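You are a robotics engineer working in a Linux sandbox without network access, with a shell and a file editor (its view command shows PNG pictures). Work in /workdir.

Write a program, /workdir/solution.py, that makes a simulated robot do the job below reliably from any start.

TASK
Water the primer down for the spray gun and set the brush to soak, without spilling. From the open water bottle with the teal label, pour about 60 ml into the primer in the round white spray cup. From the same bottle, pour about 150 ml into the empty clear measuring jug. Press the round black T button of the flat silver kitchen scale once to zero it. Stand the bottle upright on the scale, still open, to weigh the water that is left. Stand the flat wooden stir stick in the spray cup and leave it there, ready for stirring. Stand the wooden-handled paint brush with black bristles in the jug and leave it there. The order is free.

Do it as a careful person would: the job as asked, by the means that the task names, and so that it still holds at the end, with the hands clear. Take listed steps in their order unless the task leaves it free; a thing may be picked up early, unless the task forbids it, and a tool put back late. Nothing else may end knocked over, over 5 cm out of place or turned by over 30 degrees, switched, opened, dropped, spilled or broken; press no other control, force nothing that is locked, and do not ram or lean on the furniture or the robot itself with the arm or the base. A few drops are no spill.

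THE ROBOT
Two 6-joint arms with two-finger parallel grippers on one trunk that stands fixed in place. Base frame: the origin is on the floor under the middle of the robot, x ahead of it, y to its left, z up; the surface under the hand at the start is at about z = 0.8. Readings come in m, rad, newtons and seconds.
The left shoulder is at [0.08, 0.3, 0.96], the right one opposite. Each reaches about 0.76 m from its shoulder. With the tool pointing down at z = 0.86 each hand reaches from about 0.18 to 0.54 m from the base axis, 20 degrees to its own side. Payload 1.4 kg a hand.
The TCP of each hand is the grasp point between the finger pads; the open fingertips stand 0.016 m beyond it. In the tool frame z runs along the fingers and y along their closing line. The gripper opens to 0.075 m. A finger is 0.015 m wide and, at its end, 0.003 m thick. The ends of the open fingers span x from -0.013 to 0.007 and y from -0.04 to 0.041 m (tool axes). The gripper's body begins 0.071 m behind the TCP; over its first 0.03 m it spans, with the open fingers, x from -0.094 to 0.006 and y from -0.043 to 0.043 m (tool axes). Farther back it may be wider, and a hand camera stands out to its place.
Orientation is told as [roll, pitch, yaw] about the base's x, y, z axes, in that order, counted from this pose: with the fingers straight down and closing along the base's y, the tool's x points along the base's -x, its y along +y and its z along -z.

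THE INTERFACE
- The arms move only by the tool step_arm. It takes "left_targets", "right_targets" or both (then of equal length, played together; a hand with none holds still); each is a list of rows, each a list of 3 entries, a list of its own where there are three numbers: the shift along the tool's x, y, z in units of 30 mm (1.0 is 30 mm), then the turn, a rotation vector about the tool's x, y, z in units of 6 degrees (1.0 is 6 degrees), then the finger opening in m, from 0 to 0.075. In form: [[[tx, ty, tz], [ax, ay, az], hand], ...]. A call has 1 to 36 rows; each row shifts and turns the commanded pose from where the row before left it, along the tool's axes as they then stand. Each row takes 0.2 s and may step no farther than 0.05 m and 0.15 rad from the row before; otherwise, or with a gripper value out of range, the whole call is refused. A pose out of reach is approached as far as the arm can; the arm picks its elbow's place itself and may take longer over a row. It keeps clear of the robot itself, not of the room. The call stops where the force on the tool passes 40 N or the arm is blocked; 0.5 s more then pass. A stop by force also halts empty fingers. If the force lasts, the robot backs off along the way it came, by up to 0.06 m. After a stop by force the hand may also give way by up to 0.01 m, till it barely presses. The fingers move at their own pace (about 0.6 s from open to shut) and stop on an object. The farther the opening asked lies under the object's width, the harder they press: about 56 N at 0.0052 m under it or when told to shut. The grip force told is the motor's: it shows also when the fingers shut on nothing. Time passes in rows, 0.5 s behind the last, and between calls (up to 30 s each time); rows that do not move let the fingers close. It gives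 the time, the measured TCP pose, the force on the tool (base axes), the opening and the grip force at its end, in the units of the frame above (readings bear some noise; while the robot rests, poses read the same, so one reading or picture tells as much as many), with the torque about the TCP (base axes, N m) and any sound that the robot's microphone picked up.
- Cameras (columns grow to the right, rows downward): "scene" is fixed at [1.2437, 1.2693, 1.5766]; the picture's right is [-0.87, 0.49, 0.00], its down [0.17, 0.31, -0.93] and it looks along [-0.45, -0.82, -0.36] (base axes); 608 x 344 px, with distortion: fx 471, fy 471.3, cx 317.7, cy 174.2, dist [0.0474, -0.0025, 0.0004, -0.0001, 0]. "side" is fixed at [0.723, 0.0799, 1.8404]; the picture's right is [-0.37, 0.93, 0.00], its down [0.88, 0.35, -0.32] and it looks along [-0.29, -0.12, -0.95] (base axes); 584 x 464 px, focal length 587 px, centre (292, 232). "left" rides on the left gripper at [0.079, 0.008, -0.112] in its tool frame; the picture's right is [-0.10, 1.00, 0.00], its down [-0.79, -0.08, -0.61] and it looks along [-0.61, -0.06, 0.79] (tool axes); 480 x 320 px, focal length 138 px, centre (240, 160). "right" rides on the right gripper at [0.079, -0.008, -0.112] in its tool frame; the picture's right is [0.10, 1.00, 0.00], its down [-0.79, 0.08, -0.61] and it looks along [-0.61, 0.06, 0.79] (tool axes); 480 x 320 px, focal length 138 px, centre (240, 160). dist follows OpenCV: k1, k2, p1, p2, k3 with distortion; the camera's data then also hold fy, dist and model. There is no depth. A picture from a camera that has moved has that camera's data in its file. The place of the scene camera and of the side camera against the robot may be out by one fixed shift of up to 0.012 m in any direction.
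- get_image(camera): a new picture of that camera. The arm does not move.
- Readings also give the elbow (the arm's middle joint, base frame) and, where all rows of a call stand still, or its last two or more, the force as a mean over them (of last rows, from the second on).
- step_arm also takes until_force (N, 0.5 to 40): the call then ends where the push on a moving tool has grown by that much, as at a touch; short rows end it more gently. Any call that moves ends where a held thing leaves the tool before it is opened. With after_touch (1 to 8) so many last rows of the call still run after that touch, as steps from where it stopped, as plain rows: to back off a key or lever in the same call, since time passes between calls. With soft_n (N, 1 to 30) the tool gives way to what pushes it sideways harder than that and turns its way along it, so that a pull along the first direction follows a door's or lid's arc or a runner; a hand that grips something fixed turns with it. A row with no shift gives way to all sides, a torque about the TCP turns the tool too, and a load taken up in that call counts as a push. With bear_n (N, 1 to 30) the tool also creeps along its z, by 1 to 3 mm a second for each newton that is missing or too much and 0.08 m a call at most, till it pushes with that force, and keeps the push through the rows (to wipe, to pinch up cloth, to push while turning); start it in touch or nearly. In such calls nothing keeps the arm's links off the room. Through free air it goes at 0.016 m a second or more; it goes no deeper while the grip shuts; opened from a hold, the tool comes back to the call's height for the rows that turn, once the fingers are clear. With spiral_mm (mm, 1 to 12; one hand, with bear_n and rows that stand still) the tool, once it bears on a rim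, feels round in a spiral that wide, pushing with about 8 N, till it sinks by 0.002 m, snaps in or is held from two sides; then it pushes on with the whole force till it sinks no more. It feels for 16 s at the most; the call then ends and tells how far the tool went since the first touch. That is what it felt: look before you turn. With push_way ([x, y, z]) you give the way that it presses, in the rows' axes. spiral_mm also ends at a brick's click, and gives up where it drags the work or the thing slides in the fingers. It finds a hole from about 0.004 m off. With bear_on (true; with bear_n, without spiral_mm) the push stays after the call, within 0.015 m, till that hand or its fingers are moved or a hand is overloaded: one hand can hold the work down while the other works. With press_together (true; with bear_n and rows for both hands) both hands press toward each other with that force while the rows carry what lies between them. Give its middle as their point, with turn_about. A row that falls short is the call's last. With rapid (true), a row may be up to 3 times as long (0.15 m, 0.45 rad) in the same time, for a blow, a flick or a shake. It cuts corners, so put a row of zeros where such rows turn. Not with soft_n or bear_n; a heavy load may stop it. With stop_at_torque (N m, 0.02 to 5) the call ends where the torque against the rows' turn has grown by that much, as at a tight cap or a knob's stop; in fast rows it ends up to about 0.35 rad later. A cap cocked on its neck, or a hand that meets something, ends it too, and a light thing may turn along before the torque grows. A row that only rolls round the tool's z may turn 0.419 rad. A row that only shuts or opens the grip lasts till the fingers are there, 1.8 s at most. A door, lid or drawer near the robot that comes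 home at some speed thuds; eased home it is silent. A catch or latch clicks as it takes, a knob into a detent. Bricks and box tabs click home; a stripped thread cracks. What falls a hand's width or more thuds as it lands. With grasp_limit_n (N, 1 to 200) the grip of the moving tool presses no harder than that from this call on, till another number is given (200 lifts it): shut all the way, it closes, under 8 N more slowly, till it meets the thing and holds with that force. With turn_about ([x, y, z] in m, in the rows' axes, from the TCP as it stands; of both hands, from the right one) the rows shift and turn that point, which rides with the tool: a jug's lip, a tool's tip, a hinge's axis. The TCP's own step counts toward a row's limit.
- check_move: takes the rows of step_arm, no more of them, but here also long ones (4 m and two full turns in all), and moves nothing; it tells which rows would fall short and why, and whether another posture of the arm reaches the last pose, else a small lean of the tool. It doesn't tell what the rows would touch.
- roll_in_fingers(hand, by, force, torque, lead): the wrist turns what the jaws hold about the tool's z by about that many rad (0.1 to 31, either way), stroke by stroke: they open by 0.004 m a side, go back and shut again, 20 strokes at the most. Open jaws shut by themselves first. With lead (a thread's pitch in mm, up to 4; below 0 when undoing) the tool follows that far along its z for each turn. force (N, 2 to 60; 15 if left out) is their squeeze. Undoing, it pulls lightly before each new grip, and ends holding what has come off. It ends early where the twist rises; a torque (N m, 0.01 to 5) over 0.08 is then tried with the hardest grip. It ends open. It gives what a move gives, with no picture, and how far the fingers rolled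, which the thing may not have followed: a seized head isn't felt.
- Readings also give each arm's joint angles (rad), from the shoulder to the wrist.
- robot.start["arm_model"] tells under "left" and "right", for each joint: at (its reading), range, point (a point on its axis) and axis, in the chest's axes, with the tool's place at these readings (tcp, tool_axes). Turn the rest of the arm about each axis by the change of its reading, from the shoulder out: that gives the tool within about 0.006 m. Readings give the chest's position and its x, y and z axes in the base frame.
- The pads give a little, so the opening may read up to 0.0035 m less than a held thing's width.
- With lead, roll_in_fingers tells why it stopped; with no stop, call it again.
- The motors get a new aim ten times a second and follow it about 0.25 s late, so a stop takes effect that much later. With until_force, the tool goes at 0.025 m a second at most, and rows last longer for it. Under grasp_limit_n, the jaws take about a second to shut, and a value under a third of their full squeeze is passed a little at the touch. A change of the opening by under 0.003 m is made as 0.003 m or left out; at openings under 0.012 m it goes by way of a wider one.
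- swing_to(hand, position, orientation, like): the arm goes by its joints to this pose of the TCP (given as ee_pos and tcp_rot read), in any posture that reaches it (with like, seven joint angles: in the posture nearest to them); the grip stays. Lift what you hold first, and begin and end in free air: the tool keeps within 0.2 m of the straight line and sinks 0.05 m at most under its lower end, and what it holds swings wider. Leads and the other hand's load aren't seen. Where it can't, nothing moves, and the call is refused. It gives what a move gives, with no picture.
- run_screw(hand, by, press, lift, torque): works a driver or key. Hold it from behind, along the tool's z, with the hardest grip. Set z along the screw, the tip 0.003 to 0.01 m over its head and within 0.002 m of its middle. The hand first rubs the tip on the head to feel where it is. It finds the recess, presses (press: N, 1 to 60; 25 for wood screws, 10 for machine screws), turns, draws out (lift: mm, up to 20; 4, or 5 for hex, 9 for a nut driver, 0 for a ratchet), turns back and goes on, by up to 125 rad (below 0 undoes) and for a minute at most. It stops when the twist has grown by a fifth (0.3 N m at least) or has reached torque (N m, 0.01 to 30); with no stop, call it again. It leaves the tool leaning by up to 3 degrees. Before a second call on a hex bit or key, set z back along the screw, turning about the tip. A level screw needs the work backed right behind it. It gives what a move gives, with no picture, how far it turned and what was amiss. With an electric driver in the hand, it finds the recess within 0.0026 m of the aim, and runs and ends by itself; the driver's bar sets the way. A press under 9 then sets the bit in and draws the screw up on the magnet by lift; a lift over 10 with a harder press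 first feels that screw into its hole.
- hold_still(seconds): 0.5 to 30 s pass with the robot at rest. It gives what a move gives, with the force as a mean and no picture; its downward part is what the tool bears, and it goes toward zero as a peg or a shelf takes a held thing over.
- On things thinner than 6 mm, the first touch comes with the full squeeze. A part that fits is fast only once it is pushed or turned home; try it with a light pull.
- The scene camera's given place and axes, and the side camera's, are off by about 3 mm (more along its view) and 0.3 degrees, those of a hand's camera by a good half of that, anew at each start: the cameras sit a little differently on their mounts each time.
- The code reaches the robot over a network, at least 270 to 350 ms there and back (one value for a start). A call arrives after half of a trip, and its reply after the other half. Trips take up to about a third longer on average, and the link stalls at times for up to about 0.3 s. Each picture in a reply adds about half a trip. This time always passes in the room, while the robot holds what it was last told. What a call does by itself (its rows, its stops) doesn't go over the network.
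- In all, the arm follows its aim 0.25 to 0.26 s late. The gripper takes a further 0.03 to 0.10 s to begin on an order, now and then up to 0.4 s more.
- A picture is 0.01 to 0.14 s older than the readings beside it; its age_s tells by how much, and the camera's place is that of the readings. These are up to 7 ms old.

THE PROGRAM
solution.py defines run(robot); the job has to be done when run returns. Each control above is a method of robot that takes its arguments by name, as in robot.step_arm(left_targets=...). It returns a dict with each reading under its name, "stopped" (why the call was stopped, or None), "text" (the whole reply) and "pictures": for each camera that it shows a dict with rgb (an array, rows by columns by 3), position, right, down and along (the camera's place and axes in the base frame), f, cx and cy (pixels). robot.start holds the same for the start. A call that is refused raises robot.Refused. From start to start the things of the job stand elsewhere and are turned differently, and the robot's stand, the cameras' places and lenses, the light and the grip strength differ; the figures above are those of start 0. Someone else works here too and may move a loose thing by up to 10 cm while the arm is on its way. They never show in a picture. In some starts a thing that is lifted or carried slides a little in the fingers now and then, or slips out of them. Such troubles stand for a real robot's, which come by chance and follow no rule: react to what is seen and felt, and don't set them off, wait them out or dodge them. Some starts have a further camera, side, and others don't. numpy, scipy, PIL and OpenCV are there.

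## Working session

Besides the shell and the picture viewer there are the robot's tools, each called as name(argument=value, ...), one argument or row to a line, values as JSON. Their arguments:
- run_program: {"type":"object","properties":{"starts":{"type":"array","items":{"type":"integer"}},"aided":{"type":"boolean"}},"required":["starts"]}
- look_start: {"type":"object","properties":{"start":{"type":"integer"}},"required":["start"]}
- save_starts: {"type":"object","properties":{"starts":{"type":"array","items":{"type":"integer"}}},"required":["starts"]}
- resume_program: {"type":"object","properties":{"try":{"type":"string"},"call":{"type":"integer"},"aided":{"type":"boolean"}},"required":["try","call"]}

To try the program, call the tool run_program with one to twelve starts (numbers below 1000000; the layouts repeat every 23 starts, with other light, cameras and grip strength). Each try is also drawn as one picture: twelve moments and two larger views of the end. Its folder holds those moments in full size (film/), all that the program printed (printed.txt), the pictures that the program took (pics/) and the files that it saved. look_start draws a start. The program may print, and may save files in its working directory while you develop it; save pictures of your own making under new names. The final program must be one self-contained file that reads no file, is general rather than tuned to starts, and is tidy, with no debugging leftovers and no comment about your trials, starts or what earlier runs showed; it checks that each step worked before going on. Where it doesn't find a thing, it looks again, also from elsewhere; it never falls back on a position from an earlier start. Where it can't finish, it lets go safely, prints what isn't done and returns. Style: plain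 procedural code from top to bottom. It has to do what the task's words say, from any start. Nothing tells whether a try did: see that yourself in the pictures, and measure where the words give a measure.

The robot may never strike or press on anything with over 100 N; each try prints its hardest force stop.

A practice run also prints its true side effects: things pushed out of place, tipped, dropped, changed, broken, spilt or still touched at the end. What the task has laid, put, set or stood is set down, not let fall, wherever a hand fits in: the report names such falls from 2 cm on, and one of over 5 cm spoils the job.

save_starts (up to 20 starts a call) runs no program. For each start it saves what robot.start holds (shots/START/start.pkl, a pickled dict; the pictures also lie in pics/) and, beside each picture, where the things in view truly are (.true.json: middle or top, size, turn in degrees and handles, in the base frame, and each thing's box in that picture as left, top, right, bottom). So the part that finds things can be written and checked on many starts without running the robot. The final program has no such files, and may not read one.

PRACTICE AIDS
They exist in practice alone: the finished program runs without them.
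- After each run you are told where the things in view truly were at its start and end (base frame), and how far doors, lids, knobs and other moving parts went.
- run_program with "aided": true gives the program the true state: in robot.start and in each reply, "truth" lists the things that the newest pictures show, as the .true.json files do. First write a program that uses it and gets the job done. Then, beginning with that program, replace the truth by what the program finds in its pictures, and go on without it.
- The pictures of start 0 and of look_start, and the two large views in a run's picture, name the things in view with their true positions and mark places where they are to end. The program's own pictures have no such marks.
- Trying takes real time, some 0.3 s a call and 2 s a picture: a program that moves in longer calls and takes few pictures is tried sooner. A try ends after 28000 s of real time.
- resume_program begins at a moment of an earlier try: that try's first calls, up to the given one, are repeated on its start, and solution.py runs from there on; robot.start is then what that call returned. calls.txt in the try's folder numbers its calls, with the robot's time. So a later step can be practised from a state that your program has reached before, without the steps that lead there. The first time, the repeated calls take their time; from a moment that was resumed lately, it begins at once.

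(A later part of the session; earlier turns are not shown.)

```bash
cd /workdir && ls && ls src dev tools runs && wc -l src/*.py dev/tail.py && cat mk.sh && cat runs/010_start1/out.txt | head -150
```

```text
__pycache__
all.py
dev
mk.sh
pics
runs
shots
solution.py
src
start0
tools
v
dev:
__pycache__
cam.py
ctl.py
kin.py
reg.py
tail.py

runs:
003_start0
006_start3
007_start3
008_start1
008_start116
008_start24
008_start47
008_start70
008_start93
009_start11
010_start1

src:
a_head.py
b_arm.py
c_see.py
d_reg.py
e_find.py
f_plan.py
g_task.py

tools:
env.py
j1.py
j2.py
j3.py
j4.py
j5.py
j6.py
k1.py
k2.py
lp.py
mont.py
o1.py
p1.py
p2.py
prep.py
qerr.py
r1.py
r2.py
summ.py
t1.py
t2.py
t3.py
t4.py
t5.py
t6.py
   78 src/a_head.py
  152 src/b_arm.py
  269 src/c_see.py
   94 src/d_reg.py
   64 src/e_find.py
  126 src/f_plan.py
  369 src/g_task.py
   78 dev/tail.py
 1230 total
#!/bin/sh
cd /workdir
if [ "$1" = final ]; then cat src/*.py > solution.py; else cat src/*.py dev/tail.py > solution.py; fi
python -m py_compile solution.py && wc -l solution.py
> begin #1 t=None real=0
   l #1 n=8 at [0.397 0.301 0.985] err [-2  0  2] [ 0.   0.2 -0.1] op 0.075 0.2 F [-5.1, 0.6, -2.5]
 > park left #2 t=2.4 real=2
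    l #2 n=12 at [0.29 0.45 1.05] err [0 2 2] [ 0.4 -0.2  0.6] op 0.075 0.0 F [2.2, 0.5, 3.1]
   r #4 n=8 at [ 0.397 -0.3    0.984] err [-1  0  1] [ 0.  0. -0.] op 0.075 0.1 F [-2.7, 0.1, -2.0]
 > park right #5 t=9.2 real=6
    r #5 n=12 at [ 0.29 -0.45  1.05] err [-1 -1  1] [-0.4 -0.1 -0.4] op 0.075 0.1 F [1.5, -0.8, 3.4]
 cal left True [ 1  3 -2] [-0.6 -1.5  2.2] q=0.43
 cal right True [ 1  8 -2] [-0.3 -0.2  1.7] q=0.60
 survey bot 0.49/216>0.49[-5  2] cup 0.53/127>0.53[-2  3] jug 0.40/192>0.40 sca 0.74/116>0.74[-1  2] sti 0.88/149>0.88[-1  3] bru 0.58/110>0.58[-3  7] ['bottle', 'cup', 'jug', 'scale', 'stick', 'brush']
> zero_scale #9 t=13.5 real=17
 plan [0.   1.36] cost 0.00
   l #9 n=15 at [0.454 0.227 0.906] err [ 3 -1  0] [-0.  -0.7  0.1] op 0.0 45.7 F [-4.8, 1.3, -0.5]
 survey bot 0.49/216[-5  2] cup 0.53/127[-2  3] jug 0.40/192 sca 0.72/83[-3  2] sti 0.84/115[-1  3] bru 0.58/110[-3  7] 
 cal left True [0 2 1] [-0.5 -1.   1.9] q=0.49
 fit scale left12 q=0.84 w=72 moved [ 1 -2  0] [ 0.   0.  -0.2] | vs truth [-2  0  0] tilt 0.0/0
   l #13 n=7 at [0.452 0.225 0.861] err [ 0  1 -1] [0.1 0.2 0.4] op 0.0 45.1 F [0.1, -0.2, 2.3]
 cal left True [-2  2  5] [ 0.6 -0.9  2.1] q=0.42
 fit scale left14 q=0.80 w=68 moved [ 0 -1  0] [ 0.   0.  -0.2] | vs truth [-2 -1  0] tilt 0.0/0
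   l #15 n=5 at [0.452 0.225 0.844] err [-1  0 -1] [-0.1 -0.  -0.2] op 0.0 45.5 F [-0.6, 0.4, 1.9]
   l #17 n=3 at [0.452 0.225 0.84 ] err [0 1 0] [-0.1  0.1 -0.2] op 0.0 45.5 F [0.4, 0.7, 3.4]
 ! 18 ['heard: click']
   l #18 n=3 at [0.452 0.225 0.837] err [0 0 2] [-0.1 -0.  -0.2] op 0.0 44.8 F [0.3, 1.5, 3.5]
   l #20 n=8 at [0.452 0.225 0.896] err [-2  0  0] [0.4 0.5 0.1] op 0.0 45.4 F [-0.3, 0.5, -2.0]
> take_bottle #22 t=41.3 real=41
 plan [-0.842  0.28   0.12 ] cost 0.00
   l #22 n=17 at [0.652 0.226 0.979] err [3 0 5] [ 0.1 -1.1  0.2] op 0.075 0.0 F [-5.1, -0.7, 0.3]
 survey bot 0.48/216[-5  2] cup 0.52/127[-2  3] jug 0.40/192 sca 0.69/99[0 1] sti 0.88/149[-1  3] bru 0.58/110[-3  7] 
 fit bottle left25 q=0.60 w=136 moved [ 7 -5  1] [-0.1  1.9  0. ] | vs truth [ 2 -3  1] tilt 1.9/0
   l #26 n=10 at [0.69  0.185 0.936] err [2 1 3] [ 0.1 -0.3  0.2] op 0.075 0.1 F [2.4, 1.2, 0.8]
 fit bottle left27 q=0.54 w=160 moved [  6 -10   1] [-0.4 -0.7  0. ] | vs truth [  8 -14   2] tilt 0.8/0
   l #28 n=10 at [0.735 0.131 0.92 ] err [-1  0  0] [-0.1  0.2 -0.1] op 0.075 0.1 F [-9.2, 1.3, 0.0]
   l #29 n=1 at [0.735 0.131 0.92 ] err [1 1 0] [0.2 0.1 0.6] op 0.0542 7.4 F [-6.8, 0.9, 0.7]
   l #30 n=5 at [0.735 0.131 0.92 ] err [2 1 3] [-0.1 -0.1  0.4] op 0.0539 7.5 F [8.1, -1.0, -2.6]
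   l #31 n=9 at [0.735 0.131 0.98 ] err [  0   0 -12] [0.1 1.2 0.3] op 0.0539 7.5 F [-4.1, 1.2, -4.5]
 fit bottle left32 q=0.57 w=140 moved [-2  2  3] [ 0.  -4.8 -0. ] | vs truth [ 8 -9  7] tilt 4.3/2
> stand_bottle #33 t=62.0 real=74
 plan [-0.14] cost 0.00
   l #33 n=18 at [0.568 0.28  0.978] err [0 2 1] [ 0.1 -0.2 -0.1] op 0.0539 7.0 F [9.0, -1.2, -3.0]
 survey cup 0.52/127[-2  3] jug 0.40/192 sca 0.74/87[-1  1] sti 0.87/149[-1  3] bru 0.58/110[-3  7] 
 fit bottle left36 q=0.48 w=143 moved [-2 -1 -2] [ 0.  -0.3 -0. ] | vs truth [11 -1  1] tilt 0.5/2
   l #37 n=11 at [0.57  0.283 0.933] err [1 0 4] [-0.2 -0.6  0. ] op 0.0539 7.1 F [-0.1, -0.2, 0.4]
   l #38 n=5 at [0.57  0.283 0.933] err [1 0 2] [-0.3 -0.8 -0.1] op 0.0539 8.0 F [0.3, -1.4, 2.8]
   l #39 n=1 at [0.57  0.283 0.933] err [1 0 1] [-0.2 -0.5 -0.1] op 0.075 0.0 F [0.2, -0.4, 1.8]
   l #40 n=11 at [0.496 0.292 0.962] err [-2  0 -1] [-0.1  0.2  0. ] op 0.075 0.0 F [4.2, -1.2, -1.1]
> read_scale #41 t=78.7 real=109
 plan [-1.7    1.343  0.143] cost 4.79
 plan bent cost 0.62
   l #41 n=32 at [0.446 0.226 0.862] err [-2  2 -1] [0.2 0.5 0.1] op 0.075 0.0 F [-8.3, 0.8, 0.2]
 fit scale left42 q=0.74 w=64 moved [-5  3  1] [-1.8  0.7 -0.5] | vs truth [-5  5  1] tilt 1.9/0
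 display [(346, 0.942), (345, 0.93), (348, 0.929), (340, 0.916)]
> take_bottle #43 t=86.4 real=117
 plan [-1.141  0.22   0.09 ] cost 0.18
 plan bent cost 0.67
   l #43 n=24 at [0.518 0.373 0.961] err [-5 -1 -4] [-0.5  1.4 -0.3] op 0.075 0.0 F [-5.2, -5.8, 0.1]
 survey bot 0.58/200[-3  1] cup 0.53/127[-2  3] jug 0.39/192 sca 0.79/116[-1  1] sti 0.88/149[-1  3] bru 0.58/110[-3  7] 
 fit bottle left46 q=0.63 w=143 moved [  1 -10   4] [0.8 2.1 0. ] | vs truth [-2 -9  5] tilt 2.3/0
   l #47 n=9 at [0.527 0.32  0.924] err [-1  0 -1] [-0.3 -0.2  0. ] op 0.075 0.0 F [3.4, 4.2, -0.4]
 fit bottle left48 q=0.59 w=163 moved [ 3 -1  1] [1.8 1.9 0. ] | vs truth [  1 -10   6] tilt 2.6/0
   l #49 n=9 at [0.555 0.266 0.912] err [-1  0 -2] [-0.  -0.1  0.2] op 0.075 0.1 F [-0.2, 2.2, 0.8]
   l #50 n=1 at [0.555 0.266 0.912] err [-1  1 -4] [0.3 0.5 0.4] op 0.0564 7.5 F [-0.1, -0.1, 2.3]
   l #51 n=5 at [0.555 0.266 0.912] err [-1  0 -3] [-0.   0.1  0.2] op 0.0542 9.9 F [0.2, 0.8, -2.3]
   l #52 n=9 at [0.555 0.266 0.972] err [-2 -1 -3] [-0.1  0.8  0.1] op 0.0542 10.1 F [-0.2, 0.1, -5.9]
 fit bottle left53 q=0.53 w=105 moved [-2  1  0] [-0.   4.2 -0. ] | vs truth [ 2 -9  7] tilt 3.9/0
> pour jug 1.109 1.441 #54 t=109.6 real=153
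 plan [-2.147 -0.254  0.062  0.071] cost 4.86
 plan bent cost 0.60
   l #55 n=41 at [ 0.636 -0.012  0.989] err [-2  1  1] [-0.4  0.1 -0.1] op 0.0542 10.2 F [-6.5, 5.0, -3.1]
 survey cup 0.37/108[-1  2] jug 0.40/130 sca 0.79/116[-1  1] sti 0.79/122[-1  2] bru 0.59/110[-3  7] 
 fit bottle left58 q=0.51 w=102 moved [ 0 -5  0] [ 0.  -2.3  0. ] | vs truth [  6 -11   0] tilt 62.7/62
   l #59 n=4 at [ 0.636 -0.006  0.99 ] err [-2  0  1] [-0.5 -0.   0.2] op 0.0542 10.8 F [-1.7, 1.8, -6.3]
   l #60 n=19 at [0.64  0.001 1.005] err [-2  1  0] [-0.1 -0.3 -0.1] op 0.0542 10.9 F [1.2, -0.2, -0.8]
   l #66 n=10 at [ 0.636 -0.006  0.99 ] err [ 0 -1  0] [-0.3 -0.1 -0.1] op 0.0542 10.3 F [-2.6, 1.4, -5.5]
> stand_bottle #67 t=142.7 real=267
 plan [-1.215] cost 0.79
 plan bent cost 0.44
   l #68 n=39 at [0.561 0.279 0.944] err [-4  1 -3] [-0.  1. -0.] op 0.0542 10.3 F [1.1, -1.1, -4.0]
 survey cup 0.53/127[-2  3] jug 0.42/192 sca 0.75/104[-1  1] sti 0.88/149[-1  3] bru 0.59/110[-3  7] 
 fit bottle left71 q=0.52 w=100 moved [ 0  1 -2] [-0.   1.2 -0. ] | vs truth [ 2 -8 10] tilt 1.8/1
   l #72 n=11 at [0.561 0.277 0.899] err [-1  0 12] [-0.9 -0.8 -0.6] op 0.0542 9.1 F [-1.6, -0.2, 1.3]
   l #73 n=5 at [0.561 0.277 0.899] err [-1  0 10] [-1.5 -1.1 -0.8] op 0.0542 9.6 F [-4.5, -4.8, 5.5]
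   l #74 n=1 at [0.561 0.277 0.899] err [-3  1 -1] [-1.   0.  -0.4] op 0.075 0.0 F [-3.6, -2.5, 0.6]
   l #75 n=11 at [0.533 0.351 0.913] err [-2  0  1] [-0.2  0.2  0.2] op 0.075 0.0 F [-4.6, -6.1, 1.5]
> read_scale #76 t=164.2 real=316
 plan [1.673 1.366 0.144] cost 4.81
 plan bent cost 0.70
   l #77 n=38 at [0.447 0.338 0.862] err [ 0  2 -3] [ 0.1 -0.  -0. ] op 0.075 0.0 F [-2.9, 1.1, 0.7]
 fit scale left78 q=0.80 w=49 moved [-1  1  0] [-1.9 -0.5  0.5] | vs truth [-1  2  0] tilt 2.0/0
 display [(313, 0.914), (318, 0.876), (323, 0.873), (513, 0.871)]
> take_bottle #79 t=173.9 real=325
 plan [-1.144  0.22   0.09 ] cost 0.24
 plan bent cost 0.11
   l #80 n=38 at [0.516 0.371 0.961] err [-2  2 -2] [0.1 0.8 0.1] op 0.075 0.0 F [-2.9, -2.3, -0.2]
 survey bot 0.57/201[-3  0] cup 0.53/127[-2  3] jug 0.42/192 sca 0.78/116[-1  1] sti 0.88/149[-1  3] bru 0.58/110[-3  7] 
 fit bottle left83 q=0.55 w=148 moved [-1 -2  6] [0.7 2.3 0. ] | vs truth [-4 -2  7] tilt 2.4/0
   l #84 n=8 at [0.532 0.334 0.926] err [ 0  1 -1] [0.1 0.1 0. ] op 0.075 0.0 F [3.1, 4.2, -0.2]
 fit bottle left85 q=0.55 w=156 moved [ 5 -9  0] [1.4 1.6 0. ] | vs truth [  2 -11   7] tilt 2.1/0
   l #86 n=10 at [0.561 0.271 0.913] err [-1  0 -3] [0.1 0.1 0.2] op 0.075 0.1 F [2.0, 2.7, -0.2]
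   l #87 n=1 at [0.561 0.271 0.913] err [-1  0 -3] [ 0.4 -0.1  0.1] op 0.0549 10.9 F [2.4, 1.5, 0.4]
   l #88 n=5 at [0.561 0.271 0.913] err [-2  0 -2] [ 0.2 -0.  -0.1] op 0.0546 9.6 F [-4.6, -2.3, -2.8]
   l #89 n=9 at [0.561 0.271 0.973] err [-1  0 -3] [-0.1  0.8  0.2] op 0.0546 8.9 F [-0.4, -0.6, -5.9]
 fit bottle left90 q=0.53 w=109 moved [-2  1  0] [-0.   3.7  0. ] | vs truth [ 3 -9  7] tilt 3.9/0
> pour jug 1.144 1.514 #91 t=201.6 real=366
 plan [-2.671 -0.261  0.06   0.059] cost 4.64
   l #91 n=25 at [ 0.673 -0.057  0.99 ] err [-2  1  2] [-0.4  0.2  0.2] op 0.0549 10.1 F [-3.4, 1.9, -2.7]
 survey cup 0.48/105[-2  4] jug 0.32/120 sca 0.78/116[-1  1] sti 0.70/103[-1  3] bru 0.58/110[-3  7] 
 fit bottle left94 q=0.50 w=109 moved [-1 -2 -1] [ 0. -1. -0.] | vs truth [ -1 -10   1] tilt 65.0/65
   l #95 n=3 at [ 0.672 -0.058  0.991] err [-1  1  1] [-0.1 -0.2 -0.1] op 0.0549 9.8 F [9.3, -3.7, -2.7]
   l #96 n=19 at [ 0.677 -0.055  1.011] err [ 0  1 -3] [0.1 0.3 0.3] op 0.0549 10.0 F [7.7, -4.3, -3.3]
   l #102 n=10 at [ 0.672 -0.058  0.991] err [ 0  0 12] [-0.6 -1.6 -0.3] op 0.0546 9.9 F [-6.5, 3.2, -2.7]
> stand_bottle #103 t=229.8 real=483
 plan [-1.208] cost 0.90
 plan bent cost 0.37
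   l #104 n=40 at [0.562 0.277 0.947] err [-4 -1 -2] [-0.7  1.1 -0.3] op 0.0546 9.3 F [-3.1, -2.8, -2.8]
 survey cup 0.53/127[-2  3] jug 0.41/192 sca 0.75/104[-1  1] sti 0.88/149[-1  3] bru 0.58/110[-3  7] 
 fit bottle left107 q=0.53 w=108 moved [ 0  1 -1] [ 0.  -0.3 -0. ] | vs truth [ 2 -7 10] tilt 1.4/3
   l #108 n=11 at [0.561 0.276 0.901] err [ 0  0 11] [-0.9 -0.9 -0.7] op 0.0549 10.0 F [-0.9, 1.0, 1.8]
   l #109 n=5 at [0.561 0.276 0.901] err [ 0  0 10] [-1.5 -1.3 -0.6] op 0.0546 8.6 F [-1.9, -1.2, 3.6]
   l #110 n=1 at [0.561 0.276 0.901] err [1 1 4] [-0.4 -0.7 -0.1] op 0.0744 0.2 F [-0.3, 0.1, 1.8]
   l #111 n=11 at [0.533 0.349 0.915] err [-1  1  0] [-0.1  0.2 -0.1] op 0.0744 0.1 F [-1.4, -3.8, -0.1]
> read_scale #112 t=251.7 real=538
 plan [-1.7    1.348  0.143] cost 4.81
 plan bent cost 0.76
   l #112 n=29 at [0.446 0.226 0.862] err [ 0  0 -2] [-0.1 -0.3 -0. ] op 0.0744 0.0 F [0.1, -0.3, 1.6]
 fit scale left113 q=0.81 w=65 moved [-4  4  1] [-2.1  0.6 -0.2] | vs truth [-5  6  1] tilt 2.1/0
 display [(222, 0.94), (223, 0.898), (227, 0.894), (232, 0.886)]
> take_bottle #114 t=258.8 real=547
 plan [-1.146  0.22   0.09 ] cost 0.25
 plan bent cost 0.77
   l #114 n=21 at [0.518 0.371 0.961] err [1 2 1] [ 0.3 -0.   0.3] op 0.0744 0.0 F [0.6, 0.6, 1.8]
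 survey bot 0.57/202[-4  0] cup 0.53/127[-2  3] jug 0.41/192 sca 0.78/116[-1  1] sti 0.87/149[-1  3] bru 0.58/110[-3  7] 
 fit bottle left117 q=0.57 w=151 moved [-1  0  7] [1.4 2.5 0. ] | vs truth [-5  0  8] tilt 2.8/0
   l #118 n=8 at [0.533 0.336 0.927] err [ 0  1 -4] [ 0.2  0.1 -0.1] op 0.0744 0.0 F [2.9, 5.4, -0.9]
 fit bottle left119 q=0.59 w=155 moved [  6 -11  -2] [0.1 1.1 0. ] | vs truth [  1 -11   6] tilt 1.1/0
   l #120 n=10 at [0.563 0.272 0.912] err [0 0 1] [-0.1 -0.4 -0.3] op 0.0744 0.1 F [1.0, 1.8, 0.9]
   l #121 n=1 at [0.563 0.272 0.912] err [ 1  0 -1] [ 0.1 -0.2  0.1] op 0.0564 7.5 F [-3.8, -2.6, 1.8]
   l #122 n=5 at [0.563 0.272 0.912] err [1 0 0] [-0.1 -0.5  0. ] op 0.0549 10.1 F [1.2, 2.0, -1.5]
   l #123 n=9 at [0.563 0.272 0.972] err [-1 -1 -3] [-0.1  1.1 -0.1] op 0.0549 10.7 F [-4.0, -1.1, -4.7]
 fit bottle left124 q=0.54 w=110 moved [-1  0  1] [-0.   3.2  0. ] | vs truth [  2 -10   8] tilt 3.8/1
> pour cup 1.228 1.541 #125 t=281.9 real=590
 plan [-2.104 -0.462  0.049  0.025] cost 4.14
   l #125 n=24 at [0.64  0.185 0.947] err [-1  0 -4] [-0.2  0.4  0. ] op 0.0546 10.4 F [4.8, 0.7, -3.2]
 survey cup 0.52/112[-2  2] jug 0.41/192 sca 0.66/70[0 1] sti 0.83/119[-1  3] bru 0.58/110[-3  7] 
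 fit bottle left128 q=0.47 w=108 moved [ 0 -2  0] [ 0.  -1.1 -0. ] | vs truth [  6 -11  -4] tilt 69.6/69
   l #129 n=3 at [0.64  0.186 0.948] err [-1  1 -6] [0.1 0.6 0.2] op 0.0546 10.5 F [4.5, 0.1, -4.2]
   l #130 n=19 at [0.641 0.189 0.975] err [ 0  1 -3] [0.1 0.2 0.2] op 0.0546 9.9 F [4.7, -1.1, -2.9]
   l #136 n=10 at [0.64  0.186 0.948] err [0 0 0] [-0.1 -0.1  0.1] op 0.0546 10.2 F [-5.9, 0.5, -1.9]
> stand_bottle #137 t=310.8 real=734
 plan [-1.209] cost 0.65
 plan bent cost 0.50
```

```bash
cd /workdir && cat src/a_head.py src/b_arm.py
```

```text
"""Water the primer down, fill the jug, weigh the bottle, stand the stick and the brush.

The things are found by fitting their known outlines to the pictures. The kitchen scale
measures the pours: the bottle is weighed before and after each one, and topped up from below.
Poses are 4 x 4 matrices in the base frame; a thing's own frame has its origin under its middle.
"""
import cv2
import numpy as np
from PIL import Image, ImageDraw, ImageFont
from scipy.ndimage import distance_transform_edt, gaussian_filter1d
from scipy.spatial.transform import Rotation

TABLE = 0.8
HANDS = ("left", "right")
DEG = np.pi / 180
UP = np.array([0, 0, 1.0])
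S = {}  # what is known of the robot and the room during one run


class Trouble(Exception):
    """A step could not be done."""


# ---------------------------------------------------------------- poses

def stack(*parts):
    return np.stack(np.broadcast_arrays(*parts), -1).astype(float)


def shift(x=0.0, y=0.0, z=0.0):
    offset = stack(x, y, z)
    T = np.tile(np.eye(4), offset.shape[:-1] + (1, 1))
    T[..., :3, 3] = offset
    return T


def turn(x=0.0, y=0.0, z=0.0):
    vector = stack(x, y, z)
    T = np.tile(np.eye(4), vector.shape[:-1] + (1, 1))
    T[..., :3, :3] = Rotation.from_rotvec(vector.reshape(-1, 3)).as_matrix().reshape(vector.shape + (3,))
    return T


def twist(d):
    """The pose for three shifts and a rotation vector."""
    d = np.moveaxis(np.asarray(d, float), -1, 0)
    return shift(*d[:3]) @ turn(*d[3:])


def untwist(T):
    return np.r_[T[:3, 3], Rotation.from_matrix(T[:3, :3]).as_rotvec()]


inv = np.linalg.inv


def norm(v):
    return np.linalg.norm(v, axis=-1)


def carry(T, points):
    """Points given in the frame T, in the frame that T is given in."""
    return np.asarray(points) @ np.swapaxes(T[..., :3, :3], -1, -2) + T[..., None, :3, 3]


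def heading(T):
    return np.arctan2(T[1, 0], T[0, 0])


def aim(yaw, pitch):
    """The tool pointing towards yaw, pitch below the horizon, with its camera underneath."""
    return turn(z=yaw) @ turn(y=np.pi / 2 + np.asarray(pitch))


def between(A, B, parts):
    return A @ twist(np.multiply.outer(parts, untwist(inv(A) @ B)))




# ---------------------------------------------------------------- the arms

SHOULDER = {"left": (.06, .3, .96), "right": (.06, -.3, .96)}
OFFSET, UPPER, FORE, WRIST, CROOK = .02, .264, .2522, .0738, .2402
HUB = np.array([-.0427, 0, -.167])  # where the last two axes cross, in the tool's frame
LOW = np.array([-2.5, -1.536, .24, -1.536, -1.536, -2.059])
HIGH = np.array([2.5, 2.059, 3.054, 1.536, 1.536, 2.059])
STIFFNESS = np.array([80, 78, 85, 10, 10, 10])  # N m per rad
FRICTION = np.array([4, 13, 10, 12, 6, 5]) / 1000  # how far each joint trails its command
DOWN = np.diag([-1.0, 1, -1, 1])
WIDE, TIP = .075, .016


def links(hand, q):
    """The frames of upper arm, forearm, wrist and tool at these joint angles."""
    pan, lift, elbow, bend, side, roll = np.moveaxis(q, -1, 0)
    upper = shift(*SHOULDER[hand]) @ turn(z=pan) @ shift(x=OFFSET) @ turn(y=lift)
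    fore = upper @ shift(z=UPPER) @ turn(y=elbow - CROOK)
    wrist = fore @ shift(z=FORE) @ turn(y=bend + CROOK)
    return upper, fore, wrist, wrist @ shift(z=WRIST) @ turn(x=-side) @ turn(z=roll) @ shift(*-HUB)


def solve(hand, T):
    """The joint angles for a tool pose; beyond reach the elbow's falls below its range."""
    hub = T[..., :3, 3] + T[..., :3, :3] @ HUB - SHOULDER[hand]
    pan = np.arctan2(hub[..., 1], hub[..., 0])
    axes = turn(z=-pan) @ T
    slope = (np.arctan2(axes[..., 0, 2], axes[..., 2, 2]) + 1) % (2 * np.pi) - 1
    axes = turn(y=-slope) @ axes
    out = np.hypot(hub[..., 0], hub[..., 1]) - OFFSET - WRIST * np.sin(slope)
    up = hub[..., 2] - WRIST * np.cos(slope)
    cosine = (out ** 2 + up ** 2 - UPPER ** 2 - FORE ** 2) / (2 * UPPER * FORE)
    elbow = np.arccos(np.clip(cosine, -1, 1))
    lift = np.arctan2(out, up) - np.arctan2(FORE * np.sin(elbow), UPPER + FORE * np.cos(elbow))
    return stack(pan, lift, elbow + CROOK - np.maximum(cosine - 1, 0), slope - lift - elbow - CROOK,
                 np.arctan2(axes[..., 1, 2], axes[..., 2, 2]), np.arctan2(-axes[..., 0, 1], axes[..., 0, 0]))


def reading(hand):
    T = shift(*S["last"][hand + "_ee_pos"])
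    T[:3, :3] = Rotation.from_euler("xyz", S["last"][hand + "_tcp_rot"]).as_matrix()
    return T @ DOWN


def tool(hand, q=None):
    """Where the tool really is, now or at the angles q: the motors' pose, set right by the cameras."""
    return S[hand]["offset"] @ (reading(hand) if q is None else links(hand, q)[-1]) @ S[hand]["skew"]


def target(hand):
    return tool(hand, S[hand]["q"])


def angles(hand, T):
    return solve(hand, inv(S[hand]["offset"]) @ T @ inv(S[hand]["skew"]))


def opening(hand):
    return S["last"][hand + "_opening"]


def beads(start, end, radius, count):
    """A row of spheres, each as x, y, z and radius."""
    return np.c_[np.linspace(start, end, count), np.full(count, radius)]


def placed(T, spheres):
    centres = carry(T, spheres[:, :3])
    return np.concatenate([centres, np.broadcast_to(spheres[:, 3:], centres.shape[:-1] + (1,))], -1)


def gripper(gap):
    """Spheres that fill the fingers, their rack, the motor and the camera."""
    parts = [beads((-.043, 0, -.1), (-.043, 0, -.17), .031, 3), beads((0, 0, -.12), (.07, 0, -.12), .013, 4),
             beads((.084, -.008, -.12), (.084, .008, -.12), .018, 2)]
    for side in (-1, 0, 1):
        parts.append(beads((-.08, .03 * side, -.072), (-.008, .03 * side, -.072), .017, 4))
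    for side in (-1, 1):
        corner = side * (gap / 2 + .023)
        parts.append(beads((-.085, corner, -.054), (.006, corner, -.054), .007, 4))
        for part, count in ((.04, 3), (.2, 3), (.4, 4), (.62, 4), (.88, 4)):
            radius = .003 + .011 * part
            y, z = side * (gap / 2 + radius), TIP - .071 * part
            parts.append(beads((-.012 - .088 * part + radius, y, z), (.008 - radius, y, z), radius, count))
    return np.vstack(parts)


def body(hand, T, gap):
    """Spheres that fill an arm whose tool is at T."""
    upper, fore, wrist, _ = links(hand, solve(hand, T))
    return np.concatenate([
        placed(upper, beads((0, 0, 0), (0, 0, UPPER), .04, 6)),
        placed(fore, beads((-.055, 0, .02), (0, 0, FORE), .044, 6)),
        placed(wrist, beads((0, 0, WRIST), (-.075, 0, WRIST), .042, 3)),
        placed(T, gripper(gap))], -2)


def lead(hand, q):
    """How far the command has to be ahead of the joints, for their friction and the load's sag."""
    arm = S[hand]
    centre = arm["skew"] @ arm["grip"] @ (0, 0, .07, 1)
    heights = links(hand, q + 1e-4 * np.eye(7)[:, :6])[-1][:, 2] @ centre
    return arm["way"] * FRICTION + (heights[:6] - heights[6]) / 1e-4 * arm["load"] / STIFFNESS


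def adopt(hand):
    """Take the arm's command to be where it stands."""
    arm = S[hand]
    arm["q"] = solve(hand, reading(hand))
    arm["command"] = links(hand, arm["q"] + lead(hand, arm["q"]))[-1]


def follow(hand, path, gap=None, load=None, **options):
    """Play joint angles, one row each, while the load borne changes evenly to the one given."""
    arm, rows = S[hand], []
    if (path < LOW - .02).any() or (path > HIGH + .02).any():
        raise Trouble("the arm cannot reach there")
    arm["gap"] = arm["gap"] if gap is None else gap
    loads = np.linspace(arm["load"], arm["load"] if load is None else load, len(path) + 1)[1:]
    for q, arm["load"] in zip(path, loads):
        arm["way"] = np.clip(arm["way"] + np.clip((q - arm["q"]) / .003, -.7, .7), -1, 1)
        arm["q"] = q
        step = untwist(inv(arm["command"]) @ links(hand, np.clip(q + lead(hand, q), LOW + .003, HIGH - .003))[-1])
        count = int(max(norm(step[:3]) / .048, norm(step[3:]) / .145)) + 1
        step /= count
        arm["command"] = arm["command"] @ np.linalg.matrix_power(twist(step), count)
        rows += count * [[(step[:3] / .03).tolist(), (step[3:] / (6 * DEG)).tolist(), float(arm["gap"])]]
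    for first in range(0, len(rows), 36):
        S["last"] = S["robot"].step_arm(**{hand + "_targets": rows[first:first + 36]}, **options)
        if S["last"]["stopped"]:
            adopt(hand)
            raise Trouble("the arm was stopped: " + S["last"]["stopped"])


def paced(hand, path, speed):
    """Rows along a path of joint angles, easing in and out; speed is in metres per row."""
    steps = np.diff(links(hand, path)[-1], axis=0)
    run = np.r_[0, np.cumsum(np.maximum(norm(steps[:, :3, 3]), .3 * norm(steps[:, :3, :3]).max(1)) + 1e-9)]
    part = np.linspace(0, 1, int(1.5 * run[-1] / speed) + 4)[1:]
    return stack(*(np.interp(run[-1] * part ** 2 * (3 - 2 * part), run, joint) for joint in path.T))


def glide(hand, goal, speed=.015, **options):
    """Move the tool in a straight line."""
    line = between(target(hand), goal, np.linspace(0, 1, 20))
    follow(hand, paced(hand, angles(hand, line), speed), **options)


def stay(hand, rows, **options):
    follow(hand, np.tile(S[hand]["q"], (rows, 1)), **options)
```

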